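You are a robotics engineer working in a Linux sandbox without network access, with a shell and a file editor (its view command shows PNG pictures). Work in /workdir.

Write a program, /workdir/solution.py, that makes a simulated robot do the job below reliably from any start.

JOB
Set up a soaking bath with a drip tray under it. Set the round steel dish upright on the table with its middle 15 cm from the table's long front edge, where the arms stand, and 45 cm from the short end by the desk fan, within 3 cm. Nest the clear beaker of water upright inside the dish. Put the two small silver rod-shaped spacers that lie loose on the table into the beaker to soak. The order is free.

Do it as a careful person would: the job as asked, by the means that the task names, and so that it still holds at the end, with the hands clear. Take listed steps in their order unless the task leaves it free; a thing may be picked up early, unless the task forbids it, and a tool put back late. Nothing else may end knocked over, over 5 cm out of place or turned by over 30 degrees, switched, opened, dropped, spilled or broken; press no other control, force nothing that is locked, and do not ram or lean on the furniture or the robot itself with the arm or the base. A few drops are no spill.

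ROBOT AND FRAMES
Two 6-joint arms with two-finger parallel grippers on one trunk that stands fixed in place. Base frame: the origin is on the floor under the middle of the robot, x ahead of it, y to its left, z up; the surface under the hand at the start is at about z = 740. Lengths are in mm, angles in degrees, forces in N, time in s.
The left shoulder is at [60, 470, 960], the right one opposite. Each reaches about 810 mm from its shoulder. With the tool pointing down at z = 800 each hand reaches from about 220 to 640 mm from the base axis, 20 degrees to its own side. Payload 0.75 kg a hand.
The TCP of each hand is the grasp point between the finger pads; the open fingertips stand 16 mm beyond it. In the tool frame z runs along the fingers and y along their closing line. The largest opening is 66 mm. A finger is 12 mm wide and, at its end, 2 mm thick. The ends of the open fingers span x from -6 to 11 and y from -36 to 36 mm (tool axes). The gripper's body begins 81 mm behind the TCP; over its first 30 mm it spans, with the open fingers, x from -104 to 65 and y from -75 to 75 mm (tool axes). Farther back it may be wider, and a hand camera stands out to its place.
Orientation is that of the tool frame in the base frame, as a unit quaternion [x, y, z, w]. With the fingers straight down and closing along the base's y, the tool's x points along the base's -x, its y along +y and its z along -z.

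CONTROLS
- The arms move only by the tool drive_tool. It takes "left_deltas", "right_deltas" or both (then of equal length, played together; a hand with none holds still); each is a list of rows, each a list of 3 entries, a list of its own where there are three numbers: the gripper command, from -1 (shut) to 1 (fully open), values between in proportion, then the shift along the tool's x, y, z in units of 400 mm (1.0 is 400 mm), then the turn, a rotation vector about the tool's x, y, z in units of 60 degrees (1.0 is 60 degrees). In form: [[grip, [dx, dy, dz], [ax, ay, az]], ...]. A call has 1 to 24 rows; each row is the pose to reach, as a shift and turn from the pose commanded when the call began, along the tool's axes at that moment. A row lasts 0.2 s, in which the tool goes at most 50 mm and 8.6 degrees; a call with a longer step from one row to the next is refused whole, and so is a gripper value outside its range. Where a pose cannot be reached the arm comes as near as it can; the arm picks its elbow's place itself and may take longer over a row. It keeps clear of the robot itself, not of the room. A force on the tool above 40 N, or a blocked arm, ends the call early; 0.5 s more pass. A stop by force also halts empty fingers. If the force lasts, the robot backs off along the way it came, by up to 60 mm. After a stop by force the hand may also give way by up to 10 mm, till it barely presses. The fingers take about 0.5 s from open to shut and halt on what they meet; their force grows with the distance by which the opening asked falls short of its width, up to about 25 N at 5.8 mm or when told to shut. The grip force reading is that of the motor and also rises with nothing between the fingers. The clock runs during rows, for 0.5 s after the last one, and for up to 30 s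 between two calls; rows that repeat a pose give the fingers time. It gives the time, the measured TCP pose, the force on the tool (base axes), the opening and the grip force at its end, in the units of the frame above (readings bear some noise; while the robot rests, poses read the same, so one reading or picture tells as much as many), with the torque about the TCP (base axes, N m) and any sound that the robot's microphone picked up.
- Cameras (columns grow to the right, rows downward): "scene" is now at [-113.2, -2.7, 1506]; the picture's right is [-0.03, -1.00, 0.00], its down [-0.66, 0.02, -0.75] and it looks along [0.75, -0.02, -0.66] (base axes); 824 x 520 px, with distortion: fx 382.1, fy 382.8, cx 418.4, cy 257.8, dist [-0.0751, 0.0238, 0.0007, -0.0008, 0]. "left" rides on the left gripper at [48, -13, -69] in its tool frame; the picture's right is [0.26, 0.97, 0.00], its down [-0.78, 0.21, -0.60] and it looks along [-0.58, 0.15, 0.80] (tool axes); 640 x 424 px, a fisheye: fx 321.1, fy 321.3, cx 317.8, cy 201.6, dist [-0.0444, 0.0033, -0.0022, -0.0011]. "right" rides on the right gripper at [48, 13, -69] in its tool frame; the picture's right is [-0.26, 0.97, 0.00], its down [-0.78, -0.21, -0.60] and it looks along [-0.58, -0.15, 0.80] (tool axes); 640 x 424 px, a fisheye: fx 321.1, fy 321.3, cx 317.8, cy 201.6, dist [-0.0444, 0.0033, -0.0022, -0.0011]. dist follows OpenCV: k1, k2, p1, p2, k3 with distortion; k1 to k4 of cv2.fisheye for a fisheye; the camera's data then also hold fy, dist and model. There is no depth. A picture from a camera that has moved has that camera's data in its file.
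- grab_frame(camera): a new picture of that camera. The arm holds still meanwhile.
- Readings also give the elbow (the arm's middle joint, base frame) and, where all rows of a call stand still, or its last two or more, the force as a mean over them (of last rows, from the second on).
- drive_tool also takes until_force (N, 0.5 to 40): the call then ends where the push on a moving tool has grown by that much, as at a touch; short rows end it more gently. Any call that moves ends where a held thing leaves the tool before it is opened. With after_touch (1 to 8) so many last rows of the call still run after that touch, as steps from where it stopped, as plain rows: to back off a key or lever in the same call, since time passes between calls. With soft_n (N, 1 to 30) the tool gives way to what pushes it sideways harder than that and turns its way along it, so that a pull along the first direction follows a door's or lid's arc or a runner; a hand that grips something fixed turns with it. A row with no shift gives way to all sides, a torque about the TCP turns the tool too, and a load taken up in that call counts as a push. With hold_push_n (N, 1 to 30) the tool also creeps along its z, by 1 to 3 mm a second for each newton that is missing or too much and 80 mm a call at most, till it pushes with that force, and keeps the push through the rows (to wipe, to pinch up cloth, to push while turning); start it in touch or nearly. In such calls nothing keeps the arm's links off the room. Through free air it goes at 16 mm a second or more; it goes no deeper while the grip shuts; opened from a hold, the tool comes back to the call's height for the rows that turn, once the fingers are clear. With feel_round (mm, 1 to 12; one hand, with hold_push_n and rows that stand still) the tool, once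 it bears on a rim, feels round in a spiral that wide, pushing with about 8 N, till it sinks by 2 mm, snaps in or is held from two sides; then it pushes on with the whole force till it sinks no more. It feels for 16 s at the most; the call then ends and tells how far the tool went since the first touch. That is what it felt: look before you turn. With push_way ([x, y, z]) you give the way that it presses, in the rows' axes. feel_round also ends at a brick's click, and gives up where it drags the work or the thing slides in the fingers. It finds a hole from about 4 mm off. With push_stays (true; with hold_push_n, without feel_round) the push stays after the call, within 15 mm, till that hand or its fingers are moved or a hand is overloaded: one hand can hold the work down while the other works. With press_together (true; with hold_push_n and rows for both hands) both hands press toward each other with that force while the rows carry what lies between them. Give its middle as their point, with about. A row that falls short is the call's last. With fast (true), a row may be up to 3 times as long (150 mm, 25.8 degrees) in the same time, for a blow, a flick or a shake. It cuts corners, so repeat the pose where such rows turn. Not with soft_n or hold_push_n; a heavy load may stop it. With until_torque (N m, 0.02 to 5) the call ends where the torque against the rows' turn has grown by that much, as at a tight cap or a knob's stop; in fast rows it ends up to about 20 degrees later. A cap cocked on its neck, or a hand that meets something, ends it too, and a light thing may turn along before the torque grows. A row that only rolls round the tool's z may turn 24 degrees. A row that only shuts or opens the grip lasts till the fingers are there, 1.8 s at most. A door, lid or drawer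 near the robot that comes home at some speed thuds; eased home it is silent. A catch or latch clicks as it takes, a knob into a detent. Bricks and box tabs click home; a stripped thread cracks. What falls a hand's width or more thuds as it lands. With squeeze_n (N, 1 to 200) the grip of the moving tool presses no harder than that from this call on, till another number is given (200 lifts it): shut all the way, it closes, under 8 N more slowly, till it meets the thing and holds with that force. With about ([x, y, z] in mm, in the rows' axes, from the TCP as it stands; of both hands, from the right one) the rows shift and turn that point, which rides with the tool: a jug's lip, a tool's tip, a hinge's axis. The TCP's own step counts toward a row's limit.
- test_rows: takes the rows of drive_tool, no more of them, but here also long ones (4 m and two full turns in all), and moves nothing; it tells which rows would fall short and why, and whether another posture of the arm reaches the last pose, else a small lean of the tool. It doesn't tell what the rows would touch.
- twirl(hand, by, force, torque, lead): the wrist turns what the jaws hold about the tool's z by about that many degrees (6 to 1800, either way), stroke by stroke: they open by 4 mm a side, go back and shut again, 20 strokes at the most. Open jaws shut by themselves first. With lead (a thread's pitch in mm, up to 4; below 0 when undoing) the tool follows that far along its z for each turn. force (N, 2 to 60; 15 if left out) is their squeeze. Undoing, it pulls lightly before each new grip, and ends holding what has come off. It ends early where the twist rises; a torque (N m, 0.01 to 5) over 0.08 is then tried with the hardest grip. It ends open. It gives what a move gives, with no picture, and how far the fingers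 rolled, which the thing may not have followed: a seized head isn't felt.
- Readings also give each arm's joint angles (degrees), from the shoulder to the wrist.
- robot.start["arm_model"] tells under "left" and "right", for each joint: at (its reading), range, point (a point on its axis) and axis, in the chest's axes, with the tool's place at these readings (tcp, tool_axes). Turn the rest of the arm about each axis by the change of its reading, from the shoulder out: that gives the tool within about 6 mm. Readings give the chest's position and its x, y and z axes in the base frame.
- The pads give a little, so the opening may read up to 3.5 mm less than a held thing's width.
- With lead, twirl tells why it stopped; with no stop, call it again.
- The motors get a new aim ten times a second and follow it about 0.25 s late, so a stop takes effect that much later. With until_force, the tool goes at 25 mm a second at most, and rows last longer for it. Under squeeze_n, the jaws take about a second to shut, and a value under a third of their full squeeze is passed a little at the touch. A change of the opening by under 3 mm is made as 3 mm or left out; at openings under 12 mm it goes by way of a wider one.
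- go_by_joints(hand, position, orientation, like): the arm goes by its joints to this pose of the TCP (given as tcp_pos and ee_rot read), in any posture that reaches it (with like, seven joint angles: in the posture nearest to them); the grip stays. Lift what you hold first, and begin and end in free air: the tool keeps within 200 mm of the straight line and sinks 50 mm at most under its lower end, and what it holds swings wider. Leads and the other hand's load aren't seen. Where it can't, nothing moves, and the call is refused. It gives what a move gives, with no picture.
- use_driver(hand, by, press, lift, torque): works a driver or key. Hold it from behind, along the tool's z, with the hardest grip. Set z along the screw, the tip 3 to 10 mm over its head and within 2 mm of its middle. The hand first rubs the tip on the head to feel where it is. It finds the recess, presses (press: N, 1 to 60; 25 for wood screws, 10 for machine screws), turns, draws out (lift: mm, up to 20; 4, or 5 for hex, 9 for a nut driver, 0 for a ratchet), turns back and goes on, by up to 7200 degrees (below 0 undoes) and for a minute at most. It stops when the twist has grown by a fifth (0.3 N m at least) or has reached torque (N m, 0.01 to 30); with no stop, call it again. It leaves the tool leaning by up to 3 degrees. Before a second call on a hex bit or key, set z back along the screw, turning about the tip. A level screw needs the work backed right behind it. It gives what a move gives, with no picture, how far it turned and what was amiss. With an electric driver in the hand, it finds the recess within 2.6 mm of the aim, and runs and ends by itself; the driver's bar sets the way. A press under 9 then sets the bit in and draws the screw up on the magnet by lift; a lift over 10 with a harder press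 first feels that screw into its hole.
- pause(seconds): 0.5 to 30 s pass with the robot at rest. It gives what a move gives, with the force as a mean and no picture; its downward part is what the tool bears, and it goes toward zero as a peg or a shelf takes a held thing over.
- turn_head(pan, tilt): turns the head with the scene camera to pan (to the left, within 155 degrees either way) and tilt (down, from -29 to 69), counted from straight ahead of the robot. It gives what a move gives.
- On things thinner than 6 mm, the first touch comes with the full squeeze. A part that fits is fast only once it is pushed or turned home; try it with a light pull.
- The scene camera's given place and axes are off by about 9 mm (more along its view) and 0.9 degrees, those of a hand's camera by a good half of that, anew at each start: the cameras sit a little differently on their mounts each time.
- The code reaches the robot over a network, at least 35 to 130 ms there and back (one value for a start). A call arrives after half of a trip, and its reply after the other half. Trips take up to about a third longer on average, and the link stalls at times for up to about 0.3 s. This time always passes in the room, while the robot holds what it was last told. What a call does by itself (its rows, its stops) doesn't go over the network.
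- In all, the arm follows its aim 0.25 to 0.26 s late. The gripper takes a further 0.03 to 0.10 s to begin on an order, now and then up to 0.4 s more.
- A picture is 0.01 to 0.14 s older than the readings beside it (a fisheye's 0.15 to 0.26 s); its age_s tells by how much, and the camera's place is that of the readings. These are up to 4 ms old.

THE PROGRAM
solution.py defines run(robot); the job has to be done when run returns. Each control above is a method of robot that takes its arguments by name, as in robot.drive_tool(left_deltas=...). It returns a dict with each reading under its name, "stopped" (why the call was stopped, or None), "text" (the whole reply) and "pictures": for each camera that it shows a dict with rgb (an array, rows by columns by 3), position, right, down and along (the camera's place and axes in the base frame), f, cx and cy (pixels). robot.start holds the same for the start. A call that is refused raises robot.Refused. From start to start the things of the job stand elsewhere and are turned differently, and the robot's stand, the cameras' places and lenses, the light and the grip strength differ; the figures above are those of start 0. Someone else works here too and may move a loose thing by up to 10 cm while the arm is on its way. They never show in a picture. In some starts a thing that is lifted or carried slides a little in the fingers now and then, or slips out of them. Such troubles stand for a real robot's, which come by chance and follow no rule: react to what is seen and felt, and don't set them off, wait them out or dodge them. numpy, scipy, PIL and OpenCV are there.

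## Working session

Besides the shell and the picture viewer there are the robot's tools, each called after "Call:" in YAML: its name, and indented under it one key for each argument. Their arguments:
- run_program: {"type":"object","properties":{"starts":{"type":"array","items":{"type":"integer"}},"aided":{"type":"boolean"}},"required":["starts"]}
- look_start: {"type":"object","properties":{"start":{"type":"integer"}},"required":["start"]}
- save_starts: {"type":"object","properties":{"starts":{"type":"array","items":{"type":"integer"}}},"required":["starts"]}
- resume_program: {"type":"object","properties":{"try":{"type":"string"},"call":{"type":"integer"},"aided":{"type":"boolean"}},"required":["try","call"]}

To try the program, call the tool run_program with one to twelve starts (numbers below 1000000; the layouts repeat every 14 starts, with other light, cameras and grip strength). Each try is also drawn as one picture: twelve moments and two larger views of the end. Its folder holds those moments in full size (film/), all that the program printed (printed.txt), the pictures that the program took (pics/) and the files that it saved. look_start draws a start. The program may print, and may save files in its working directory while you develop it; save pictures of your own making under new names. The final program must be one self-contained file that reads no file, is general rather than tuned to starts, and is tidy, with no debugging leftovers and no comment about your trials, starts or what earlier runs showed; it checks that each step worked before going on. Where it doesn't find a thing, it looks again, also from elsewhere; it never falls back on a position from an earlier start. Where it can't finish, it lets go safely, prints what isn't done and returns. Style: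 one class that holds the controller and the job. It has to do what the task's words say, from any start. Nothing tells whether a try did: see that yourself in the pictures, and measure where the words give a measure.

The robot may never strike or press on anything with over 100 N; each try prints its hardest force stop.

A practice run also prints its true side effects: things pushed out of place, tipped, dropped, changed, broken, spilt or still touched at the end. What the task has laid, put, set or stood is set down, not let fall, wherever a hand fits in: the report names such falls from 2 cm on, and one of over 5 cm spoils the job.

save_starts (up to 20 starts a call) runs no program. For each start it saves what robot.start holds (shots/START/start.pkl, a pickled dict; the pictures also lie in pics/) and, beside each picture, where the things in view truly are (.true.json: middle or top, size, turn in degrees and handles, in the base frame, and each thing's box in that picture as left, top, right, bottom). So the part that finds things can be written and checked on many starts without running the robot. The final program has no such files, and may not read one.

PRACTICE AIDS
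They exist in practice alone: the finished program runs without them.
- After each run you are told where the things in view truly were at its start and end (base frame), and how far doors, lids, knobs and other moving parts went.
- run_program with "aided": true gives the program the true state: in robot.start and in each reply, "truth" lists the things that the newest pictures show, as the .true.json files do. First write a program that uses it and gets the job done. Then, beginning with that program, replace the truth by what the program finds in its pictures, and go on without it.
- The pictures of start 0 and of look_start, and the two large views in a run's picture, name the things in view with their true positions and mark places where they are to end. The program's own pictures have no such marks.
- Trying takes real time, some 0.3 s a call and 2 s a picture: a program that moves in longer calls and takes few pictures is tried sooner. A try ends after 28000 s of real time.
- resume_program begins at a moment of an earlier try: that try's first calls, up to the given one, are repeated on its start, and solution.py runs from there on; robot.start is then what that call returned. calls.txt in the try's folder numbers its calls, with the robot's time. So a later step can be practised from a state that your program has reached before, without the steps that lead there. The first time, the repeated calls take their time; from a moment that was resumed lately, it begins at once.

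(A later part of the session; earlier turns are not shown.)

```bash
cd /workdir; cat src/a_head.py src/g_job.py
```

```text
"""Set up a soaking bath: dish at its place, beaker in the dish, two spacers in the beaker.

Lengths are in mm and angles in degrees. Each arm first calibrates its wrist and its camera from
a few pictures; every grasp and every release is then aimed with that arm's own camera.
"""
from types import SimpleNamespace

import cv2
import numpy as np
from scipy import ndimage, signal
from scipy.optimize import least_squares
from scipy.spatial.transform import Rotation

# The job.
FROM_FRONT, FROM_END = 150.0, 450.0
CLOSE, NEAR_ENOUGH = 10.0, 18.0              # how near a place is aimed for, and how near will do
SPACER_COUNT = 2
TABLE_Z = 740.0

# The things. A vessel is pinched by its wall, `pinch` from its axis and `depth` under its rim; it is
# seen best at `sight` in tool axes.
DISH = SimpleNamespace(name="dish", hand="left", radius=74.5, height=42.0, floor=14.0, clear=False,
                       pinch=69.0, depth=9.0, flare=16.0, sight=(-30.0, 0.0, 195.0))
BEAKER = SimpleNamespace(name="beaker", hand="right", radius=34.7, height=95.0, clear=True,
                         pinch=34.0, depth=16.0, flare=0.0, sight=(8.0, 0.0, 110.0))
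SPACER_LENGTH, SPACER_WIDTH = 20.0, 5.5
RELEASE_DEPTH = 30.0                         # this far into the beaker the fingers still have room to open

# The robot.
SIDE = {"left": 1.0, "right": -1.0}
JOINTS = [0, 1, 3, 4, 5, 6]
FULL_GAP = 66.0
TIP = 16.0                                   # the fingertips stand this far beyond the TCP
APEX = np.array([9.5, 1.0, TIP])             # fingertip corner next to the camera; y from the pad
PAD = np.array([3.0, 0.0, TIP])              # middle of the fingertips
FINGER = [(TIP, -1.0, 10.0, 2.0), (-44.0, -21.0, 27.0, 25.0),    # sections: z, from x, to x, thickness
          (-62.0, -27.0, 32.0, 27.0), (-81.0, -24.0, 26.0, 24.0)]
SPACER_GAP, WALL_GAP = 24.0, 32.0            # openings with which the fingers come to a grasp
SNUG = 6.0                                   # a finger with little room keeps this near a spacer's axis
GENTLE, FIRM = 9.0, 200.0                    # squeeze, in newtons, for a spacer and for a vessel
LIFT, OVER_DISH = 16.0, DISH.height + 22.0   # a vessel is carried this high: over the table, over the dish
EMPTY_GAP, THIN_GAP = 1.2, 8.0               # shut fingers read between these on a wall or a spacer
SURVEY_SIGHT = (-25.0, 0.0, 240.0)           # where a spot of the table is, in tool axes, for an overview
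COLUMNS = {"left": (110.0, 310.0), "right": (-110.0, -310.0)}            # y of the overviews
WIDE_COLUMNS = {"left": (220.0, -20.0), "right": (-480.0, -210.0, 10.0)}
SAFE_Z = TABLE_Z + 150.0                     # from here up the hand passes over everything
LEAD_UP = np.array([0.15, 0.45, 0.40, 0.0, 0.0, 0.2])        # command ahead of a rising joint
LEAD_DOWN = np.array([-0.15, -1.30, -0.35, 0.0, -0.3, -0.2])  # and of a falling one
ELBOW_LEAST = 34.0                           # a straighter elbow is too near its singularity
UP = np.array([0.0, 0.0, 1.0])


    # ------------------------------------------------------------ planning

    def spacer_grasp(self, rod, rims, margin=12.0):
        """Tool axes with which the right hand can take a spacer among these vessels, or None."""
        outward = bearing(rod.centre - self.arms["right"].points[1])
        yaws = sorted((rod.yaw, rod.yaw + 180.0), key=lambda yaw: abs(wrapped(yaw - outward / 2)))
        for lean in (0.0, 7.0, 14.0):
            for yaw in yaws:
                rot = pointing(yaw, lean, outward)
                pos = rod.centre - rot @ PAD
                if (room(pos, rot, SPACER_GAP, rims) > margin
                        and all(self.posture("right", pos - back * rot[:, 2], rot) is not None for back in (0, 125))):
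                    return rot
        return None

    def wall_grasp(self, vessel, rim, shifts):
        """The pose in which to pinch a vessel's wall so that it can be carried through these shifts."""
        outward, options = bearing(rim.centre + shifts[-1] - self.arms[vessel.hand].points[1]), []
        for side in range(-90, 91, 15):
            inward = outward + side
            if vessel is BEAKER and rim.spout is not None and abs(wrapped(inward + 180 - rim.spout)) < 40:
                continue
            for yaw in (inward - 90, inward + 90):
                for lean in (0.0, 8.0, 16.0):
                    rot = turn(heading(inward) * lean * -np.sign(side)) @ pointing(yaw, vessel.flare, inward)
                    pos = rim.centre - heading(inward) * vessel.pinch - vessel.depth * UP - rot[:, 0] * PAD[0]
                    options.append((8 * lean + abs(side) + abs(wrapped(yaw)) / 3, pos, rot))
        others = {name: centre for name, centre in self.rims.items() if name != vessel.name}
        for _, pos, rot in sorted(options, key=lambda option: option[0]):
            ends = pos, pos + shifts[-1]
            passed = [pos + shift for shift in shifts] + [end - 70.0 * rot[:, 2] for end in ends]
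            if (all(self.posture(vessel.hand, point, rot) is not None for point in passed)
                    and all(room(end, rot, WALL_GAP, others) > 8 for end in ends)):
                return pos, rot
        raise RuntimeError(f"there is no way to take the {vessel.name}")

    def in_dish(self, point):
        return apart(point, self.rims[DISH.name]) < DISH.radius - BEAKER.radius

    def route(self, vessel, start, end):
        """Shifts that carry a vessel just over the table, and the beaker over the dish's rim; the last sets it down."""
        way = at_height(end - start, 0.0)
        over = [share for share in np.linspace(0.0, 1.0, 41)
                if apart(start + share * way, self.rims[DISH.name]) < DISH.radius + BEAKER.radius + 20]
        if vessel is DISH or not over:
            return [LIFT * UP, way + LIFT * UP, way]
        table = -DISH.floor * self.in_dish(start) * UP
        low, high = table + LIFT * UP, table + OVER_DISH * UP
        before = [low, over[0] * way + low] if over[0] > 0 else []
        after = [over[-1] * way + low, way + low] if over[-1] < 1 else []
        return (before + [over[0] * way + high, over[-1] * way + high] + after
                + [way + table + DISH.floor * self.in_dish(end) * UP])

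    def blocks_dish(self, beaker, margin=25.0):
        return off_path(beaker, self.rims[DISH.name], self.goal) < DISH.radius + BEAKER.radius + margin

    def free_spot(self):
        """The nearest bare spot for the beaker that leaves the spacers and the dish's way free."""
        beaker = self.rims[BEAKER.name]
        spots = grid((self.corner[0] + 90, -600), (self.corner[0] + 200, -130), beaker[2], 25.0).reshape(-1, 3)
        for spot in sorted(spots, key=lambda spot: apart(spot, beaker)):
            if (apart(spot, beaker) > 40 and not self.blocks_dish(spot, 45.0) and is_bare(self.overview, spot, 45.0)
                    and all(self.spacer_grasp(rod, {BEAKER.name: spot}, 30.0) is not None for rod in self.spacers)):
                return spot
        raise RuntimeError("there is no free spot for the beaker")

    # ------------------------------------------------------------ handling

    def grip(self, hand, name, squeeze, clearance):
        """Shut the fingers on something thin that passes over everything when lifted by `clearance`."""
        pos, rot = self.pose(hand)
        self.held = SimpleNamespace(name=name, hand=hand, pos=pos, rot=rot, clearance=clearance)
        self.arms[hand].squeeze = squeeze
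        self.set_gap(hand, 0.0)
        self.check_hold()

    def check_hold(self):
        if not EMPTY_GAP <= self.gap(self.held.hand) <= THIN_GAP:
            raise RuntimeError(f"the {self.held.name} is not held as it should be")

    def let_go(self):
        """Open the fingers and draw them back."""
        hand = self.held.hand
        self.set_gap(hand, WALL_GAP)
        self.held = None
        pos, rot = self.pose(hand)
        self.move(hand, pos - 60.0 * rot[:, 2], speed=80.0)

    def carry(self, vessel, rim, target):
        """Take a vessel by its wall and stand it at a target."""
        hand = vessel.hand
        pos, rot = self.wall_grasp(vessel, rim, self.route(vessel, rim.centre, target))
        self.travel(hand, pos - rot[:, 2] * max(70.0, SAFE_Z - pos[2]), rot, WALL_GAP)
        self.move(hand, pos - rot[:, 2] * 55.0, rot)
        near = self.confirm(vessel, hand)
        pos = pos + near.level - rim.centre
        self.settle(hand, pos - rot[:, 2] * 40.0, rot, speed=80.0, within=2.5)
        self.confirm(vessel, hand)
        self.move(hand, pos, rot, speed=60.0, free=False)
        if self.pose(hand)[0][2] > pos[2] + 8:
            raise RuntimeError(f"the fingers met the {vessel.name} too early")
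        self.grip(hand, vessel.name, FIRM, LIFT if vessel is DISH else OVER_DISH)
        pos, shifts = self.held.pos, self.route(vessel, near.level, target)
        for shift in shifts[:-1]:
            self.settle(hand, pos + shift, rot, speed=90.0, within=5.0)
            self.rims[vessel.name] = near.level + at_height(shift, 0.0)
            self.check_hold()
        if vessel is BEAKER and self.in_dish(target):
            self.confirm(DISH, hand)
        self.touch_down(hand, pos + shifts[-1], rot)
        if (self.pose(hand)[0] - pos - shifts[-1])[2] > 18:
            raise RuntimeError(f"the {vessel.name} came down on something")
        self.let_go()
        self.rims[vessel.name] = near.level + shifts[-1]

    def move_beaker_aside(self):
        self.park("left")
        rim = self.inspect(BEAKER)
        self.carry(BEAKER, rim, self.free_spot())
        self.inspect(BEAKER)

    def move_dish_aside(self):
        self.park("right")
        rim = self.inspect(DISH)
        self.carry(DISH, rim, np.array([self.goal[0], rim.centre[1] + 90.0, rim.centre[2]]))
        self.park("left")

    def make_room(self, rod):
        """Move a vessel that keeps the right hand from taking this spacer, or that it cannot reach into."""
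        if self.spacer_grasp(rod, {DISH.name: self.rims[DISH.name]}) is None:
            if self.in_dish(self.rims[BEAKER.name]):
                self.move_beaker_aside()
            self.move_dish_aside()
        if self.spacer_grasp(rod, self.rims) is None or self.over_beaker(0.0) is None:
            self.move_beaker_aside()

    def take_spacer(self, rod):
        """Take a spacer off the table, aiming anew from ever nearer."""
        rot = self.spacer_grasp(rod, self.rims)
        if rot is None:
            raise RuntimeError("the hand has no room at a spacer")
        self.travel("right", rod.centre - rot @ PAD - 125.0 * rot[:, 2], rot, SPACER_GAP)
        seen = self.spacer_near(rod, 20.0)
        rot = turn(UP * wrapped(seen.yaw - rod.yaw, 180.0)) @ rot
        self.move("right", seen.centre - rot @ PAD - 45.0 * rot[:, 2], rot, speed=120.0)
        left, right = (SNUG if crowded else SPACER_GAP / 2 for crowded in seen.crowded)
        pos = self.spacer_near(seen, 10.0).centre - rot @ PAD + (left - right) / 2 * heading(seen.yaw + 90)
        if any(seen.crowded):
            self.settle("right", pos + 26.0 * UP, rot, speed=80.0, gap=left + right)
        self.settle("right", pos + 12.0 * UP, rot, speed=80.0, within=2.0)
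        if self.pose("right")[0][2] > pos[2] + 17:
            raise RuntimeError("the fingers met something beside the spacer")
        self.touch_down("right", pos + 2.0 * UP, rot, press=2.5)
        self.grip("right", "spacer", GENTLE, 130.0)
        self.move("right", self.held.pos + 50.0 * UP, rot, speed=100.0)
        self.check_hold()

    def over_beaker(self, yaw):
        """Upright tool axes, near this yaw, with which the right hand reaches into the beaker."""
        for more in (0, 30, -30, 60, -60, 90, -90):
            rot = pointing(yaw + more)
            if all(self.posture("right", self.rims[BEAKER.name] + z * UP - rot @ PAD, rot) is not None
                   for z in (30.0, -RELEASE_DEPTH)):
                return rot
        return None

    def soak_spacer(self):
        """Lower the held spacer as far into the beaker as the fingers fit, and let go of it there.

        On the way it points across the table, so that it could not roll toward the front edge.
        """
        pos, rot = self.pose("right")
        beaker, rot = self.rims[BEAKER.name], self.over_beaker(np.clip(bearing(-rot[:, 0]), -20.0, 20.0))
        if rot is None:
            raise RuntimeError("the hand does not reach into the beaker")
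        beside = at_height(beaker + 95.0 * heading(bearing(pos - beaker)), pos[2])
        self.move("right", beside, rot, speed=150.0)
        self.travel("right", beaker + 20.0 * UP - rot @ PAD, rot, speed=150.0)
        self.check_hold()
        self.rims[BEAKER.name] = self.confirm(BEAKER, "right").centre
        mouth = self.rims[BEAKER.name] - rot @ PAD
        self.settle("right", mouth - 10.0 * UP, rot, speed=60.0, within=2.0)
        self.confirm(BEAKER, "right")
        self.move("right", mouth - RELEASE_DEPTH * UP, rot, speed=40.0, free=False)
        self.check_hold()
        self.set_gap("right", 12.0)
        self.set_gap("right", 0.0)
        if self.gap("right") < EMPTY_GAP:
            self.held = None
            self.soaking += 1
        self.move("right", mouth + 30.0 * UP, rot, speed=80.0)
        if self.held:
            raise RuntimeError("the spacer did not leave the fingers")

    def recover(self):
        """After a mishap, put back what is still held and lift the hands clear."""
        held = self.held
        if held and self.gap(held.hand) >= EMPTY_GAP:
            if apart(self.pose(held.hand)[0], held.pos) > 15:
                self.rise(held.hand, held.pos[2] + held.clearance)
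                self.move(held.hand, at_height(held.pos, self.pose(held.hand)[0][2]), held.rot, speed=90.0)
            self.touch_down(held.hand, held.pos, held.rot)
            self.let_go()
        self.held = None
        for hand in SIDE:
            self.rise(hand)

    # ------------------------------------------------------------ the job

    def prepare(self):
        """Calibrate both arms, measure the table and find the dish."""
        self.park("right")
        if not self.arms["left"].calibrated:
            self.calibrate("left")
        if self.goal is None:
            self.find_table()
        self.arms["left"].table_z = self.inspect(DISH).centre[2] - DISH.height
        self.park("left")
        self.calibrate("right")
        return True

    def soak_spacers(self):
        """Put the spacers into the beaker; whether both are in it."""
        self.park("left")
        for wide in (False, True):
            self.find_spacers(wide)
            rim = self.inspect(BEAKER)
            self.arms["right"].table_z = rim.centre[2] - BEAKER.height - DISH.floor * self.in_dish(rim.centre)
            while self.spacers:
                self.make_room(self.spacers[0])
                self.take_spacer(self.spacers.pop(0))
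                self.soak_spacer()
            if self.soaking == SPACER_COUNT:
                return True
        rim = self.inspect(BEAKER)
        return rods_in_beaker(rim.view, rim.centre) > SPACER_COUNT - 0.65

    def place_dish(self):
        """Stand the dish at its place, moving the beaker out of its way first."""
        if BEAKER.name not in self.rims:
            self.inspect(BEAKER)
        for _ in range(4):
            self.park("right")
            rim = self.inspect(DISH)
            self.note_rim(BEAKER, [rim.view])
            if apart(rim.centre, self.goal) < (NEAR_ENOUGH if self.in_dish(self.rims[BEAKER.name]) else CLOSE):
                return
            if self.blocks_dish(self.rims[BEAKER.name]):
                self.move_beaker_aside()
            else:
                self.carry(DISH, rim, self.goal)
        raise RuntimeError("the dish is not at its place")

    def nest_beaker(self):
        """Stand the beaker in the middle of the dish."""
        self.park("left")
        for _ in range(3):
            dish = self.inspect(DISH, "right").centre
            if apart(dish, self.goal) > 2 * NEAR_ENOUGH:
                raise RuntimeError("the dish has left its place")
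            rim = self.inspect(BEAKER)
            floor = dish[2] - DISH.height + DISH.floor
            if apart(rim.centre, dish) < NEAR_ENOUGH and abs(rim.centre[2] - BEAKER.height - floor) < 14:
                return
            self.carry(BEAKER, rim, dish)
        raise RuntimeError("the beaker does not stand in the dish")

    def stack_vessels(self):
        """Place the dish, nest the beaker in it, and see that the dish has stayed at its place."""
        self.place_dish()
        self.nest_beaker()
        self.park("right")
        if apart(self.inspect(DISH).centre, self.goal) > NEAR_ENOUGH:
            raise RuntimeError("the dish has left its place")
        return True

    def clear_hands(self):
        for hand in SIDE:
            self.park(hand)
        return True

    def attempt(self, step, tries):
        """Do a step, getting clear and starting it anew after each mishap; whether it was done."""
        for _ in range(tries):
            try:
                self.recover()
                return step()
            except (RuntimeError, ValueError) as mishap:
                print(f"Mishap: {mishap}.")
        return False

    def run(self):
        soaked = stacked = False
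        if self.attempt(self.prepare, 3):
            for _ in range(2):
                soaked = self.attempt(self.soak_spacers, 8)
                stacked = self.attempt(self.stack_vessels, 8)
                if soaked:
                    break
        cleared = self.attempt(self.clear_hands, 3)
        for done, what in ((soaked, "both spacers in the beaker"), (cleared, "the hands clear"),
                           (stacked, "the dish at its place with the beaker in it")):
            print(f"{'Done' if done else 'NOT done'}: {what}.")
```

```bash
cd /workdir; cat src/e_ctrl.py src/f_look.py
```

```text
class SoakingBath:
    """The controller of both arms and the job."""

    def __init__(self, robot):
        self.robot = robot
        self.reading = dict(robot.start)
        self.arms = {hand: self.new_arm(hand) for hand in SIDE}
        self.corner = None          # the table's front corner by the fan
        self.goal = None            # where the dish's middle is to be
        self.rims = {}              # middle of each vessel's rim, as last seen
        self.missed = {DISH.name: [], BEAKER.name: []}   # where a close look did not show them
        self.spacers = []           # the loose spacers, as last seen
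        self.overview = []          # the last pictures of the table around them
        self.soaking = 0            # how many spacers lie in the beaker
        self.held = None            # what is held, by which hand, and the pose in which it was taken

    # ------------------------------------------------------------ controller

    def new_arm(self, hand):
        model = self.reading["arm_model"][hand]
        chest, origin = np.array(self.reading["chest axes"]).T, np.array(self.reading["chest position"])
        axes = np.array(model["axis"])[JOINTS] @ chest.T
        return SimpleNamespace(
            axes=axes / np.linalg.norm(axes, axis=1, keepdims=True),
            points=np.array(model["point"])[JOINTS] @ chest.T + origin,
            zero=np.array(model["at"])[JOINTS], limits=np.array(model["range"])[JOINTS],
            tcp=chest @ model["tcp"] + origin,
            tool=Rotation.from_matrix(chest @ np.array(model["tool_axes"]).T).as_matrix(),
            command=self.read_pose(hand), grip=1.0, squeeze=FIRM, leads={1: LEAD_UP.copy(), -1: LEAD_DOWN.copy()},
            calibrated=False, twist=np.zeros(3), mount=np.zeros(3), table_z=TABLE_Z)

    def read_pose(self, hand):
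        return (np.array(self.reading[hand + "_tcp_pos"], float),
                Rotation.from_quat(self.reading[hand + "_ee_rot"]).as_matrix())

    def joints(self, hand):
        rounded = np.array(self.reading[hand + "_joint angles"], float)[JOINTS]
        exact = inverse(self.arms[hand], *self.read_pose(hand), rounded)
        return rounded if exact is None else exact

    def pose(self, hand):
        """The TCP and the tool's true axes."""
        arm = self.arms[hand]
        pos, rot = self.read_pose(hand)
        return pos, turn(arm.twist @ forward(arm, self.joints(hand))[2][3:]) @ rot

    def gap(self, hand):
        return self.reading[hand + "_finger_gap"]

    def posture(self, hand, pos, rot):
        """The joints for a pose that the arm reaches at ease, else None."""
        arm = self.arms[hand]
        wrist = pos - rot[:, 2] * np.linalg.norm(arm.tcp - arm.points[4])
        links = np.linalg.norm(np.diff(arm.points[[1, 2, 4]], axis=0), axis=1).sum()
        if np.linalg.norm(wrist - arm.points[1]) > links:
            return None
        joints = inverse(arm, pos, rot, arm.zero, arm.twist)
        if joints is None:
            return None
        joints = wrapped(joints)
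        within = (joints > arm.limits[:, 0] + 5).all() and (joints < arm.limits[:, 1] - 5).all()
        return joints if within and joints[2] > ELBOW_LEAST and abs(joints[3]) < 70 else None

    def lead(self, hand):
        """How far each joint's command leads it now, as far as its friction accounts for that."""
        arm, joints = self.arms[hand], self.joints(hand)
        commanded = inverse(arm, *arm.command, joints)
        return np.clip(0.0 if commanded is None else commanded - joints, *np.sort([arm.leads[-1], arm.leads[1]], 0))

    def drive(self, hand, aims):
        """Play commanded poses, split where a step is too long. False if the robot cut them short."""
        arm = self.arms[hand]
        steps, (pos, rot) = [], arm.command
        for next_pos, next_rot in aims:
            swing = turn_of(next_rot @ rot.T)
            parts = int(max(np.linalg.norm(next_pos - pos) / 48.0, np.linalg.norm(swing) / 8.3)) + 1
            steps += [(pos + (next_pos - pos) * k / parts, turn(swing * k / parts) @ rot) for k in range(1, parts + 1)]
            pos, rot = next_pos, next_rot
        for first in range(0, len(steps), 24):
            part, (pos, rot) = steps[first:first + 24], arm.command
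            rows = [[arm.grip, (rot.T @ (p - pos) / 400.0).tolist(), (turn_of(rot.T @ r) / 60.0).tolist()]
                    for p, r in part]
            try:
                reply = self.robot.drive_tool(**{hand + "_deltas": rows}, squeeze_n=arm.squeeze)
            except self.robot.Refused as refusal:
                raise RuntimeError(f"a move was refused: {refusal}") from None
            self.reading.update(reply)
            arm.command = part[-1]
            if reply["stopped"] or "out of reach" in reply["text"]:
                arm.command = self.read_pose(hand)
                return False
        return True

    def move(self, hand, pos, rot=None, speed=200.0, gap=None, free=True):
        """Take the TCP straight to a pose, with each joint's command leading it by its friction.

        The leads are learnt from moves that are `free` of touch.
        """
        arm = self.arms[hand]
        start, start_rot = self.pose(hand)
        joints = self.joints(hand)
        pos, rot = np.asarray(pos, float), start_rot if rot is None else rot
        goal = self.posture(hand, pos, rot)
        tool_turn = turn_of(rot @ start_rot.T) @ UP
        if goal is not None:
            by_joints = (goal - joints) @ (forward(arm, joints)[2] @ UP * [1, 0, 0, 0, 0, 1])
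            tool_turn += 360.0 * round((by_joints - tool_turn) / 360.0)
        rest = turn_of(rot @ (turn(UP * tool_turn) @ start_rot).T)
        swing = np.hypot(tool_turn, np.linalg.norm(rest))
        seconds = max(np.linalg.norm(pos - start) / speed, swing / min(30.0, speed / 3))
        count = int(seconds / 0.2 * 1.3) + 2
        pace = np.minimum(1.0, np.minimum(np.arange(1, count + 1), np.arange(count, 0, -1)) / max(1.0, count / 4))
        lead, run, aims = self.lead(hand), np.zeros(6), []
        for share in np.cumsum(pace) / pace.sum():
            waypoint = start + (pos - start) * share, turn(rest * share) @ turn(UP * tool_turn * share) @ start_rot
            following = inverse(arm, *waypoint, joints, arm.twist)
            if following is None:
                raise RuntimeError(f"the {hand} arm does not reach {np.round(pos)}")
            step, joints = following - joints, following
            run = np.where(step * run < 0, step, run + step)
            lead = np.where(np.abs(run) < 0.04, lead, np.where(run > 0, arm.leads[1], arm.leads[-1]))
            aims.append(forward(arm, joints + lead)[:2])
        if gap is not None:
            arm.grip = 2.0 * gap / FULL_GAP - 1.0
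        if not self.drive(hand, aims + aims[-1:]):
            raise RuntimeError(self.reading["stopped"] or f"the {hand} arm fell short")
        if free:
            short = np.clip(joints - self.joints(hand), -0.6, 0.6)
            for way, leads in arm.leads.items():
                leads += 0.6 * short * (way * run > 0.4)

    def settle(self, hand, pos, rot=None, speed=200.0, gap=None, within=1.5):
        """Move, and correct what the soft joints leave."""
        rot = self.pose(hand)[1] if rot is None else rot
        for _ in range(3):
            self.move(hand, pos, rot, speed, gap)
            if np.abs(self.pose(hand)[0] - pos).max() < within:
                break

    def set_gap(self, hand, gap):
        arm = self.arms[hand]
        arm.grip = 2.0 * gap / FULL_GAP - 1.0
        if not any(self.drive(hand, [arm.command] * 3) for _ in range(3)) or self.gap(hand) < gap - 5.0:
            raise RuntimeError(f"the {hand} fingers did not move freely")

    def look(self, hand):
        """A new picture of a hand's camera, with that camera's calibrated pose."""
        arm, picture = self.arms[hand], self.robot.grab_frame(camera=hand)["pictures"][hand]
        rgb, (tcp, tool) = picture["rgb"].astype(np.float32), self.pose(hand)
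        wrist = forward(arm, self.joints(hand))[2][3:]
        correction = turn(arm.twist @ wrist)
        axes = Rotation.from_matrix(np.array([picture[name] for name in ("right", "down", "along")]).T).as_matrix()
        view = SimpleNamespace(
            rgb=rgb, grey=rgb.mean(2), tcp=tcp, tool=tool, wrist=wrist, gap=self.gap(hand), table_z=arm.table_z,
            pos=tcp + correction @ (picture["position"] - tcp) + tool @ arm.mount, axes=correction @ axes,
            matrix=np.array([[picture["f"], 0, picture["cx"]], [0, picture["fy"], picture["cy"]], [0, 0, 1.0]]),
            dist=np.array(picture["dist"], float))
        view.clear = clear_of_fingers(view)
        view.table_rgb = np.percentile(rgb[view.clear > 0.5], 75, axis=0)
        return view

    def rise(self, hand, z=SAFE_Z):
        """Draw the hand back along its fingers till it is this high."""
        pos, rot = self.pose(hand)
        if pos[2] < z - 8:
            back = pos + rot[:, 2] * (z - pos[2]) / rot[2, 2]
            self.move(hand, back, speed=120.0)

    def travel(self, hand, pos, rot, gap=None, speed=200.0):
        """Go to a pose high over the table, without sweeping anything on the way."""
        self.rise(hand, min(SAFE_Z, pos[2]))
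        self.move(hand, pos, rot, speed, gap)

    def touch_down(self, hand, pos, rot, press=0.0):
        """Lower the hand to about this pose, on till it or its load rests on something, and ease off.

        The command is left `press` mm below that.
        """
        self.move(hand, pos + 4.0 * UP, rot, speed=80.0, free=False)
        for depth in (0.0, 4.0, 8.0, 12.0, 16.0):
            before = self.pose(hand)[0][2]
            self.move(hand, pos - depth * UP, rot, speed=40.0, free=False)
            z = self.pose(hand)[0][2]
            if before - z < 1.2 and z > pos[2] - depth + 2.0:
                break
        pos, rot = forward(self.arms[hand], self.joints(hand) + self.lead(hand))[:2]
        self.drive(hand, [(pos - press * UP, rot)] * 2)

    def park(self, hand):
        self.travel(hand, np.array([250.0, SIDE[hand] * 330.0, TABLE_Z + 260]), pointing(), FULL_GAP)

    def calibrate(self, hand):
        """Find the wrist's offsets and the camera's place from pictures along a short tour."""
        arm, views = self.arms[hand], []
        tour = [(260, 300, 270), (260, 140, 270), (370, 130, 210), (360, 290, 200), (230, 220, 200), (310, 60, 240)]
        for count, (x, y, height) in enumerate(tour, 1):
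            self.move(hand, [x, SIDE[hand] * y, TABLE_Z + height], pointing(), gap=FULL_GAP)
            views.append(self.look(hand))
            if count >= 4:
                twist, mount = wrist_twist(views), mount_shift(views)
                if twist is not None and mount is not None:
                    arm.calibrated, arm.twist, arm.mount = True, twist, mount
                    return
        raise RuntimeError(f"the {hand} hand's camera could not be calibrated")

    # ------------------------------------------------------------ looking

    def look_at(self, hand, point, sight=SURVEY_SIGHT, yaw=0.0):
        """A picture with the point at `sight` in tool axes, the tool leaning as far as reach demands."""
        outward = bearing(point - self.arms[hand].points[1])
        for lean in (0.0, 8.0, 16.0, 24.0, 32.0):
            rot = pointing(yaw, lean, outward)
            if self.posture(hand, point - rot @ sight, rot) is not None:
                self.travel(hand, point - rot @ sight, rot, None if self.held else FULL_GAP)
                return self.look(hand)
        return None

    def survey(self, hand, wide=False):
        """Pictures of this hand's side of the table, one after the other; `wide` ones from other places."""
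        first = 200.0 if self.corner is None else self.corner[0] + 50.0
        columns = WIDE_COLUMNS[hand] if wide else COLUMNS[hand]
        for count, y in enumerate(columns):
            for x in (0.0, 100.0, 200.0)[::-1 if count % 2 else 1]:
                spot = np.array([first + x + 30.0 * wide, y, TABLE_Z])
                view = self.look_at(hand, spot, yaw=-30.0 * SIDE[hand] * wide)
                if view is not None:
                    yield view

    def strip(self, centre=None, reach=150.0):
        """The rectangle of the table in which the loose things can be, or its part around a point."""
        low, high = self.corner[:2] - [0.0, 1050.0], self.corner[:2] + [340.0, -10.0]
        if centre is None:
            return low, high
        centre = np.clip(centre[:2], low, high)
        return np.maximum(low, centre - reach), np.minimum(high, centre + reach)

    def measure_edge(self, views, inside, outward, span, yaw):
        """Find a table's edge in these pictures, then measure it from nearly above, as it is rounded."""
        rough = find_edge(views, inside, outward, span)
        view = rough and self.look_at("left", rough[0] - 40.0 * rough[1], yaw=yaw)
        edge = view and find_edge([view], rough[0] - 40.0 * rough[1], outward, 80.0)
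        return edge if edge and apart(edge[0], rough[0]) < 30 else None

    def find_table(self):
        """Measure the table's front edge and its end by the fan, and from them the dish's place."""
        views = []
        for wide in (False, True):
            views += self.survey("left", wide)
            front = self.measure_edge(views, np.array([430.0, 20.0, TABLE_Z]), 180.0, 200.0, -90.0)
            end = front and self.measure_edge(views, np.array([front[0][0] + 140.0, 180.0, TABLE_Z]), 90.0, 80.0, 0.0)
            if end:
                normals, offsets = np.array([front[1], end[1]])[:, :2], np.array([front[0] @ front[1], end[0] @ end[1]])
                self.corner = np.array([front[0][0], end[0][1], TABLE_Z])
                self.goal = np.append(np.linalg.solve(normals, offsets - [FROM_FRONT, FROM_END]), TABLE_Z)
                self.note_rim(DISH, views)
                return
        raise RuntimeError("the table's edges were not found")

    def note_rim(self, vessel, views):
        """Remember where these pictures show a vessel best."""
        rims = [rim for rim in (find_rim(view, vessel, *self.strip()) for view in views) if rim]
        if rims:
            self.rims[vessel.name] = max(rims, key=lambda rim: rim.support).level

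    def places_to_look(self, vessel, hand):
        """Where a vessel was, and then where new pictures show something like it."""
        if vessel.name in self.rims:
            yield self.rims[vessel.name]
        for wide in (False, True):
            for view in self.survey(hand, wide):
                rim = find_rim(view, vessel, *self.strip())
                if rim:
                    yield rim.level

    def inspect(self, vessel, hand=None):
        """Measure a vessel's rim from above, seeking it if it is not where it was."""
        hand = hand or vessel.hand
        for guess in self.places_to_look(vessel, hand):
            for _ in range(3):
                view = self.look_at(hand, guess, vessel.sight)
                rim = view and find_rim(view, vessel, *self.strip(guess))
                if not rim:
                    break
                if apart(rim.centre, guess) < 15 and is_rim(vessel, rim, 0.5):
                    self.rims[vessel.name] = rim.centre
                    return rim
                guess = rim.level
        raise RuntimeError(f"the {vessel.name} was not found")

    def confirm(self, vessel, hand):
        """Look from where the hand is: measure a vessel's rim anew, if it still stands where it did.

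        A vessel that was found again at the very place where such a look had missed it is just hard to see there.
        """
        known = self.rims[vessel.name]
        rim = fit_rim(self.look(hand), vessel, known)
        if is_rim(vessel, rim, 0.2 if vessel.clear else 0.12):
            return rim
        if any(apart(known, place) < 8 for place in self.missed[vessel.name]):
            return SimpleNamespace(centre=known, level=known)
        self.missed[vessel.name].append(known)
        raise RuntimeError(f"the {vessel.name} is no longer seen where it was")

    def hidden(self, view, point):
        """Whether a vessel is in the line of sight to a point on the table."""
        return any(off_path(self.rims[vessel.name], point, crossing(view, point, self.rims[vessel.name][2]))
                   < vessel.radius for vessel in (DISH, BEAKER) if vessel.name in self.rims)

    def find_spacers(self, wide):
        """Look over the table for the beaker and for the spacers that are still to soak, the clearest first."""
        self.overview = list(self.survey("right"))
        if wide:
            self.overview += self.survey("right", wide=True)
        if BEAKER.name not in self.rims:
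            self.note_rim(BEAKER, self.overview)
        groups = []
        for view in self.overview:
            for rod in find_rods(view, *self.strip()):
                if not self.hidden(view, rod.centre) and self.spacer_grasp(rod, {}) is not None:
                    group = next((group for group in groups if apart(group[0].centre, rod.centre) < 14), None)
                    if group is None:
                        groups.append([rod])
                    else:
                        group.append(rod)
        groups.sort(key=lambda group: -sum(rod.sharpness for rod in group))
        self.spacers = [max(group, key=lambda rod: rod.sharpness) for group in groups[:SPACER_COUNT - self.soaking]]

    def spacer_near(self, rod, reach):
        """Look from where the hand is, and measure a spacer anew."""
        view = self.look("right")
        seen = min(find_rods(view, *self.strip(rod.centre, reach)), default=None,
                   key=lambda other: apart(other.centre, rod.centre))
        if seen is None or apart(seen.centre, rod.centre) > reach:
            seen = fit_rod(view, at_height(rod.centre, view.table_z + SPACER_WIDTH / 2))
        if seen.sharpness < 0.45 * max(1.0, rod.sharpness) or abs(wrapped(seen.yaw - rod.yaw, 180.0)) > 25:
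            raise RuntimeError("the spacer is no longer where it was")
        seen.crowded = crowded_sides(view, seen)
        return seen
```

```bash
cd /workdir; cat src/d_see.py; cat dev/hook.py; cat lg.sh
```

```text
# ---------------------------------------------------------------- finding things in a picture

def shade(view, points):
    """Logarithm of the brightness at these points, and which of them the picture shows well."""
    away = points - view.pos
    steep = -away[..., 2] > 0.5 * np.linalg.norm(away, axis=-1)
    return np.log(sample(view, view.grey, points) + 12.0), (sample(view, view.clear, points) > 0.99) & steep


def tint(view, points):
    """Logarithm of the brightness at these points over the table's, and which of them are colourless."""
    colour = np.log((cv2.blur(sample(view, view.rgb, points), (3, 3)) + 12.0) / (view.table_rgb + 12.0))
    return colour.mean(2), np.ptp(colour, axis=2) < (0.5 if is_burnt(view) else 0.24)


def is_burnt(view):
    """Whether the table is overexposed, which hides the picture's colour cast."""
    return view.table_rgb.max() > 248


def rim_guesses(view, vessel, z, low, high, count=4):
    """Middles, in a rectangle, of level circles like a vessel's rim: a dark line, or a dark disc's edge."""
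    step, half = vessel.radius / 28.0, 32
    points = grid(low - half * step, high + half * step, z, step)
    level, shown = shade(view, points)
    offsets = np.add.outer(np.arange(-half, half + 1), 1j * np.arange(-half, half + 1))
    if vessel.clear:
        xx, xy, yy = (ndimage.gaussian_filter(level, 1.0, order) for order in ((2, 0), (1, 1), (0, 2)))
        facing, power, sizes = (xx - yy + 2j * xy) * (xx + yy > 0), 2, (25.8, 27.0, 28.2, 29.4, 30.4)
    else:
        x, y = (ndimage.gaussian_filter(level, 0.9, order) for order in ((1, 0), (0, 1)))
        facing, power, sizes = x + 1j * y, 1, (26.8, 28.0, 29.2)
    facing *= ndimage.binary_erosion(shown, iterations=2) / (np.abs(facing) + 0.02)
    scores = []
    for size in sizes:
        band = np.exp(-(np.abs(offsets) - size) ** 2)
        band /= band.sum()
        agreement = signal.correlate(facing, band * (offsets / size) ** power, "valid", "fft").real
        scores.append(agreement / np.maximum(signal.correlate(shown, band, "valid", "fft"), 0.7))
    score = np.max(scores, 0)
    peaks = np.argwhere((score == ndimage.maximum_filter(score, 9)) & (score > 0.15))
    return [points[i + half, j + half] for i, j in sorted(peaks, key=lambda p: -score[tuple(p)])[:count]]


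def rim_merit(vessel, level, shown, blur):
    """How much each spot on lines that cross a rim outward, in steps of 0.25 mm, looks like that rim."""
    if vessel.clear:
        soft = ndimage.gaussian_filter(level, (0.8 * blur, 0.6), mode=("nearest", "wrap"))
        line = np.minimum(np.roll(soft, 9, 0), np.roll(soft, -9, 0)) - soft
        return np.maximum(line, 0.0) * ndimage.minimum_filter1d(shown, 21, 0) / (np.abs(line) + 0.1)
    rise = 4 * ndimage.gaussian_filter(level, (blur, 0.6), (1, 0), mode=("nearest", "wrap"))
    rise *= ndimage.minimum_filter1d(shown, 13, 0)
    beyond = np.roll(ndimage.maximum_filter1d(np.abs(rise), 15, 0), -19, 0)
    return np.maximum(rise, 0.0) / (np.abs(rise) + 1.5 * beyond + 0.05)


def fit_rim(view, vessel, guess):
    """A vessel's level rim near a guess; its apparent size tells its height."""
    outward, offsets = circle(np.zeros(3), 1.0, 120), np.arange(-26.0, 26.1, 0.25)
    basis, centre, size = np.c_[outward[:, :2], np.ones(120)], np.array(guess, float), vessel.radius
    steps = np.mgrid[-9:10, -9:10, -9:10].reshape(3, -1).T
    for stride, blur in ((min(1.0, size / 50), 4.0), (0.3, 2.5), (0.1, 2.5)):
        level, shown = shade(view, centre + (size + offsets)[:, None, None] * outward)
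        merit = rim_merit(vessel, level, shown, blur)
        rows = np.round(len(offsets) // 2 + 4 * stride * steps @ basis.T).astype(int)
        best = stride * steps[merit[rows, np.arange(120)].sum(1).argmax()]
        centre, size = centre + [best[0], best[1], 0.0], size + best[2]
    on_rim = merit[np.abs(offsets) < 0.6].max(0) > 0.3
    shown = shown[np.abs(offsets) < 4.0].all(0)
    bulge = level[np.abs(offsets - 0.25) <= 0.75].mean(0) - level[np.abs(offsets - 3.5) <= 1.5].min(0)
    bulge = ndimage.uniform_filter1d(shown * bulge, 3, mode="wrap")
    return SimpleNamespace(
        view=view, centre=view.pos + (centre - view.pos) * vessel.radius / size, level=centre,
        shown=shown.mean(), support=(on_rim & shown).mean(),
        spout=bearing(outward[bulge.argmax()]) if vessel.clear and bulge.max() > 0.25 else None)


def is_rim(vessel, rim, least):
    """Whether a fit shows this vessel along at least this share of its rim, and along most of what is in view."""
    return rim.support >= max(least, (0.63 if vessel.clear else 0.55) * rim.shown)


def find_rim(view, vessel, low, high):
    """The best fit of a vessel's rim in a rectangle, or None."""
    z = view.table_z + vessel.height
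    rims = [fit_rim(view, vessel, guess) for guess in rim_guesses(view, vessel, z, low, high)]
    rims = [rim for rim in rims if is_rim(vessel, rim, 0.4) and abs(rim.centre[2] - z) < 28]
    return max(rims, key=lambda rim: rim.support, default=None)


def fit_rod(view, guess):
    """Middle, yaw and sharpness of the spacer-sized rectangle that fits best near a guess."""
    flat, near = grid((-20, -20), (20.1, 20.1), 0.0, 0.25), np.s_[58:103, 58:103]
    length, width = round(4 * SPACER_LENGTH), round(4 * SPACER_WIDTH)

    def outline(yaw):
        points = guess + flat @ turn(UP * yaw).T
        level = shade(view, points)[0]
        ends = np.abs(ndimage.uniform_filter1d(ndimage.gaussian_filter1d(level, 3, 0, 1), width, 1))
        sides = np.abs(ndimage.uniform_filter1d(ndimage.gaussian_filter1d(level, 3, 1, 1), length, 0))
        score = sum(np.sqrt(np.roll(ends, sign * length // 2, 0)) + 2 * np.sqrt(np.roll(sides, sign * width // 2, 1))
                    for sign in (-1, 1))[near]
        centre = points[near][np.unravel_index(score.argmax(), score.shape)]
        return SimpleNamespace(centre=centre, yaw=float(yaw), sharpness=score.max())

    rough = max(map(outline, range(-90, 90, 12)), key=lambda rod: rod.sharpness)
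    return max(map(outline, rough.yaw + np.arange(-8, 9, 2)), key=lambda rod: rod.sharpness)


def bar_contrast(level):
    """How much a spacer-sized bar at each spot of a picture in millimetres differs from all four of its sides."""
    spots, best = grid((-16, -16), (17, 17), 0.0, 1.0), 0.0
    patches = [((0, 0), (8.5, 2.5)), ((0, 6.5), (7.5, 2)), ((0, -6.5), (7.5, 2)), ((14, 0), (2, 3)), ((-14, 0), (2, 3))]
    for yaw in range(0, 180, 15):
        turned = (spots @ turn(UP * yaw))[..., :2]
        kernels = [np.clip(half - np.abs(turned - middle), 0.0, 1.0).prod(2) for middle, half in patches]
        bar, *sides = (cv2.filter2D(level, -1, kernel / kernel.sum()) for kernel in kernels)
        best = np.maximum(best, np.maximum(np.min(sides, 0) - bar, bar - np.max(sides, 0)))
    return best


def stands_out(view, rod):
    """Whether a rod is sharp, and clearly darker than an even, colourless margin close around it."""
    flat = grid((-15, -7), (16, 8), 0.0, 1.0)
    light, grey = tint(view, rod.centre + flat @ turn(UP * rod.yaw).T)
    margin = (np.abs(flat[..., :2]) - (14, 6)).max(2) == 0
    slope = flat[margin] + UP
    ripple = np.ptp(light[margin] - slope @ np.linalg.lstsq(slope, light[margin], rcond=None)[0])
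    depth = light[margin].mean() - light[7:-7, 6:-6].mean()
    return rod.sharpness > 0.85 and grey[margin].mean() > 0.9 and depth > max(0.25, 1.5 * ripple)


def find_rods(view, low, high):
    """Small colourless rods in a rectangle of the table, each alone or standing out from a thing beside it."""
    low, high = np.clip([low, high], view.pos[:2] - 320, view.pos[:2] + 320)
    points = grid(low - 20, high + 21, view.table_z + SPACER_WIDTH / 2, 1.0)
    level, shown = shade(view, points)
    light, grey = tint(view, points)
    contrast = bar_contrast(level) * ndimage.minimum_filter(shown, 25)
    peaks = (contrast == ndimage.maximum_filter(contrast, 15)) & (contrast > 0.04) & grey
    ring, rods = np.round(circle(np.zeros(3), 16.0, 100)[:, :2]).astype(int), []
    for spot in np.argwhere(peaks[20:-20, 20:-20]) + 20:
        around, spot = tuple((spot + ring).T), tuple(spot)
        bare = np.mean(grey[around] & (light[around] > -0.7))
        unrest = np.abs(np.diff(light[around][::3])).sum()
        crossed = ndimage.black_tophat(level[around], 11, mode="wrap").max() > 0.1 + 0.4 * contrast[spot]
        alone = bare > 0.9 and not crossed and contrast[spot] > 0.04 + 0.15 * unrest
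        if alone or (bare > 0.45 and 0.14 < contrast[spot] < 0.6):
            rod = fit_rod(view, points[spot])
            least = 0.45 if is_burnt(view) and unrest < 0.3 else 0.9 if unrest > 1.4 else 0.65
            if (alone and rod.sharpness > least) or stands_out(view, rod):
                rods.append(rod)
    return rods


def crowded_sides(view, rod):
    """Whether a finger would meet another thing to the left of a spacer, and whether to its right."""
    crowded = []
    for side in (1, -1):
        points = rod.centre + (grid((-13, 8), (14, 26), 0.0, 1.0) * [1, side, 1]) @ turn(UP * rod.yaw).T
        light, grey = tint(view, points)
        crowded.append((shade(view, points)[1] & ~(grey & (light > -0.9))).sum() > 12)
    return crowded


def crossing(view, points, z):
    """Where the lines of sight to these points pass a height."""
    return points + (view.pos - points) * (z - points[..., 2:]) / (view.pos[2] - points[..., 2:])


def rods_in_beaker(view, rim):
    """How many spacers' worth of the beaker's floor is darker or brighter than the rest, seen through its mouth."""
    points = grid(rim[:2] - 30, rim[:2] + 30, rim[2] - BEAKER.height + 7, 0.5)
    level, shown = shade(view, points)
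    for spots in (points, crossing(view, points, rim[2])):
        shown &= np.linalg.norm((spots - rim)[..., :2], axis=-1) < BEAKER.radius - 5
    odd = shown & (np.abs(level - ndimage.median_filter(level, 41)) > 0.1)
    return ndimage.binary_opening(odd, iterations=2).sum() * 0.25 / (SPACER_LENGTH * SPACER_WIDTH)


def is_bare(views, spot, radius):
    """Whether the pictures show nothing but table top around a spot."""
    points, bare = grid(spot[:2] - radius, spot[:2] + radius, TABLE_Z, 3.0), False
    for view in views:
        level, shown = shade(view, points)
        bare = bare | (shown & (level > np.log(0.68 * np.percentile(view.grey, 85) + 12.0)))
    return np.mean(bare) > 0.985


def find_edge(views, inside, outward, span):
    """The nearest straight line past which the table turns dark, as a point and its outward normal.

    It is sought from `inside` along the bearing `outward`, within `span` to either side.
    """
    across, along = np.arange(0.0, 400.0, 2.0), np.arange(-span, span + 1.0, 4.0)
    points = inside + across[:, None, None] * heading(outward) + along[:, None] * heading(outward + 90)
    falls, counts = 0.0, 0.0
    for view in views:
        level, shown = shade(view, points)
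        shown = ndimage.minimum_filter1d(shown, 11, 0)
        falls = falls + shown * np.clip(-ndimage.gaussian_filter1d(level, 2, 0, 1) / 0.08, 0.0, 1.0)
        counts = counts + shown
    slopes = np.tan(np.radians(np.arange(-8, 8.1, 0.5)))
    rows = np.round(np.arange(len(across))[:, None, None] + slopes[:, None] * along / 2.0).astype(int)
    lines = np.clip(rows, 0, len(across) - 1), np.arange(len(along))
    support = (falls / np.maximum(counts, 1))[lines].sum(2) / np.maximum((counts > 0)[lines].sum(2), 0.5 * len(along))
    strong = np.flatnonzero(support.max(1) > 0.55)
    if len(strong) == 0:
        return None
    near = support[strong[0]:strong[0] + 8]
    row, slope = np.array(ndimage.center_of_mass(np.maximum(near - 0.9 * near.max(), 0.0)))
    return inside + heading(outward) * 2.0 * (strong[0] + row), heading(outward + 8 - 0.5 * slope)



import pickle, time as _time, traceback
np.set_printoptions(precision=1,suppress=True,linewidth=200)
class Dev(SoakingBath):
    def __init__(s,robot):
        s.log=[]; s.f=open('log.txt','w'); s.truth={}; s.tag=''
        grab=robot.grab_frame
        class R:
            def __getattr__(_,k): return getattr(robot,k)
            def grab_frame(_,**k):
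                o=grab(**k); s.now=o.get('truth',[]); s.taken=o.get('taken'); return o
            def drive_tool(_,**k):
                o=robot.drive_tool(**k)
                if o['stopped']: s.say('STOPPED',s.tag,o['stopped'][:150],o['left_wrist_force'],o['right_wrist_force'],'t',o['time'])
                return o
        super().__init__(R())
    def say(s,*a): print('%.1f'%s.reading['time'],*a,file=s.f,flush=True)
    def things(s,k): return [x for x in s.now if k in x['name']]
    def peek(s,*k):
        s.robot.grab_frame(camera='scene'); s.say('   TRUE',[(x['name'].split()[-1],x['centre'],x['yaw'],x['tilt']) for n in k for x in s.things(n)])
    def move(s,hand,pos,rot=None,*a,**k):
        try: super().move(hand,pos,rot,*a,**k)
        finally:
            p,R=s.pose(hand); s.say(hand[0],'move',np.array(pos,float),'err',p-pos,'' if rot is None else turn_of(R@rot.T),'gap',s.gap(hand),'F',s.reading[hand+'_wrist_force'],s.reading['stopped'] or '')
    def set_gap(s,h,g):
        t=s.reading['time']
        try: super().set_gap(h,g)
        finally: s.say('   set_gap',h,g,'->',s.gap(h),'dt %.1f'%(s.reading['time']-t),s.pose(h)[0],s.reading[h+'_wrist_force'])
    def look(s,c):
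        v=super().look(c); d=dict(vars(v)); d['rgb']=v.rgb.astype(np.uint8); d.pop('grey'); d['clear']=np.packbits(v.clear>.5)
        d.update(cam=c,tag=s.tag,truth=[x for x in s.now if any(k in x['name'] for k in('dish','beaker','spacer','strip'))],time=s.reading['time']); s.log.append(d); s.say('look',c,len(s.log)-1,s.tag); return v
    def save(s): pickle.dump(s.log,open('log.pkl','wb'))
#!/bin/bash
# lg.sh run t0 t1 [pattern to keep]
sed 's/array//g; s/np.float64//g; s/np.float32//g; s/99999999*[0-9]//g; s/00000000*[0-9]//g' runs/$1/log.txt | awk -v a=$2 -v b=$3 '$1>=a && $1<=b' | grep -v "look \|set_gap\|   gap\|touch_down" | sed 's/  */ /g; s/\[ /[/g' | grep -E "${4:-.}" | cut -c1-${5:-170}
```

```bash
cd /workdir; cat runs/018_start10/printed.txt | cut -c1-220; echo; cat runs/018_start13/printed.txt | cut -c1-220; grep -n "PLACED" runs/018_start10/log.txt runs/018_start13/log.txt
```

```text
tester13 aim [ 467. -255.] true ([467.0, -251.0, 743.0], -90.0) Mishap: the spacer is no longer where it was.
Mishap: the spacer is not held as it should be.
ok False gap 0.0 t 201.3
tester15 aim [ 465. -270.] true ([468.0, -270.0, 743.0], -108.0) ok True gap 5.3 t 325.5
tester end aim [ 459. -250.] true ([461.0, -248.0, 743.0], -180.0) ok True gap 5.1 t 388.4
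tester side aim [ 503. -198.] true ([504.0, -198.0, 743.0], 179.0) ok True gap 5.1 t 458.2
cell aim [ 462. -355.] true ([463.0, -355.0, 743.0], -89.0) Mishap: the spacer is not held as it should be.
Mishap: the spacer is not held as it should be.
ok False gap 10.6 t 575.0
board aim [ 471. -120.] true ([473.0, -119.0, 743.0], -90.0) Mishap: the spacer is not held as it should be.
Mishap: the spacer is not held as it should be.
ok False gap 0.0 t 752.9
Mishap: the spacer is no longer where it was.
Mishap: the spacer is not held as it should be.
tester11 aim [ 469. -240.] true ([470.0, -240.0, 743.0], 90.0) ok True gap 4.8 t 972.1
far aim [485. -30.] true ([484.0, -32.0, 743.0], -50.0) ok True gap 4.8 t 1046.1
far2 aim [520. -58.] true ([522.0, -57.0, 743.0], -50.0) ok True gap 4.8 t 1108.0
dish aim [335.9  24.8] true ([338.0, 27.0, 743.0], 0.0) ok True gap 5.1 t 1212.7

tester13 aim [ 467. -255.] true ([469.0, -254.0, 743.0], -90.0) Mishap: the spacer is not held as it should be.
Mishap: the spacer is not held as it should be.
ok False gap 0.0 t 215.1
Mishap: the spacer is not held as it should be.
Mishap: the spacer is not held as it should be.
Mishap: the spacer is not held as it should be.
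tester15 placing the spacer is not held as it should be
tester15 aim [ 465. -270.] true ([468.0, -256.0, 743.0], -85.0) ok True gap 5.2 t 410.4
tester end aim [ 459. -250.] true ([463.0, -247.0, 743.0], -180.0) ok True gap 5.2 t 477.7
tester side aim [ 503. -198.] true ([501.0, -198.0, 743.0], 180.0) ok True gap 5.2 t 545.6
cell aim [ 462. -355.] true ([467.0, -352.0, 743.0], -90.0) ok True gap 5.2 t 618.2
board aim [ 471. -120.] true ([471.0, -120.0, 743.0], -90.0) ok True gap 5.2 t 692.5
tester11 aim [ 469. -240.] true ([469.0, -240.0, 743.0], -90.0) ok True gap 5.2 t 761.2
far aim [485. -30.] true ([484.0, -31.0, 743.0], 129.0) ok True gap 5.2 t 833.1
far2 placing stopped in row 6 (right hand): the held thing left the tool; the commanded pose is now the measured one
far2 aim [520. -58.] true ([457.0, -71.0, 743.0], -15.0) ok True gap 5.2 t 882.8
dish aim [334.7 -15.2] true ([335.0, -11.0, 743.0], 0.0) Mishap: the spacer is not held as it should be.
Mishap: stopped in row 3 (right hand): the force on the tool passed its limit at 40 N (the readings are from after the stop); the commanded pose is now the measured one.
ok False gap 2.0 t 983.2
runs/018_start10/log.txt:82:123.7 PLACED tester13
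runs/018_start10/log.txt:172:277.7 PLACED tester15
runs/018_start10/log.txt:214:345.2 PLACED tester end
runs/018_start10/log.txt:256:409.4 PLACED tester side
runs/018_start10/log.txt:302:480.6 PLACED cell
runs/018_start10/log.txt:405:657.0 PLACED board
runs/018_start10/log.txt:557:913.9 PLACED tester11
runs/018_start10/log.txt:605:999.1 PLACED far
runs/018_start10/log.txt:649:1066.2 PLACED far2
runs/018_start10/log.txt:693:1133.1 PLACED dish
runs/018_start13/log.txt:78:120.4 PLACED tester13
runs/018_start13/log.txt:216:360.4 PLACED tester15
runs/018_start13/log.txt:259:433.0 PLACED tester end
runs/018_start13/log.txt:302:499.6 PLACED tester side
runs/018_start13/log.txt:345:569.8 PLACED cell
runs/018_start13/log.txt:388:640.1 PLACED board
runs/018_start13/log.txt:431:711.7 PLACED tester11
runs/018_start13/log.txt:471:785.3 PLACED far
runs/018_start13/log.txt:505:836.8 PLACED far2
runs/018_start13/log.txt:546:902.7 PLACED dish
```

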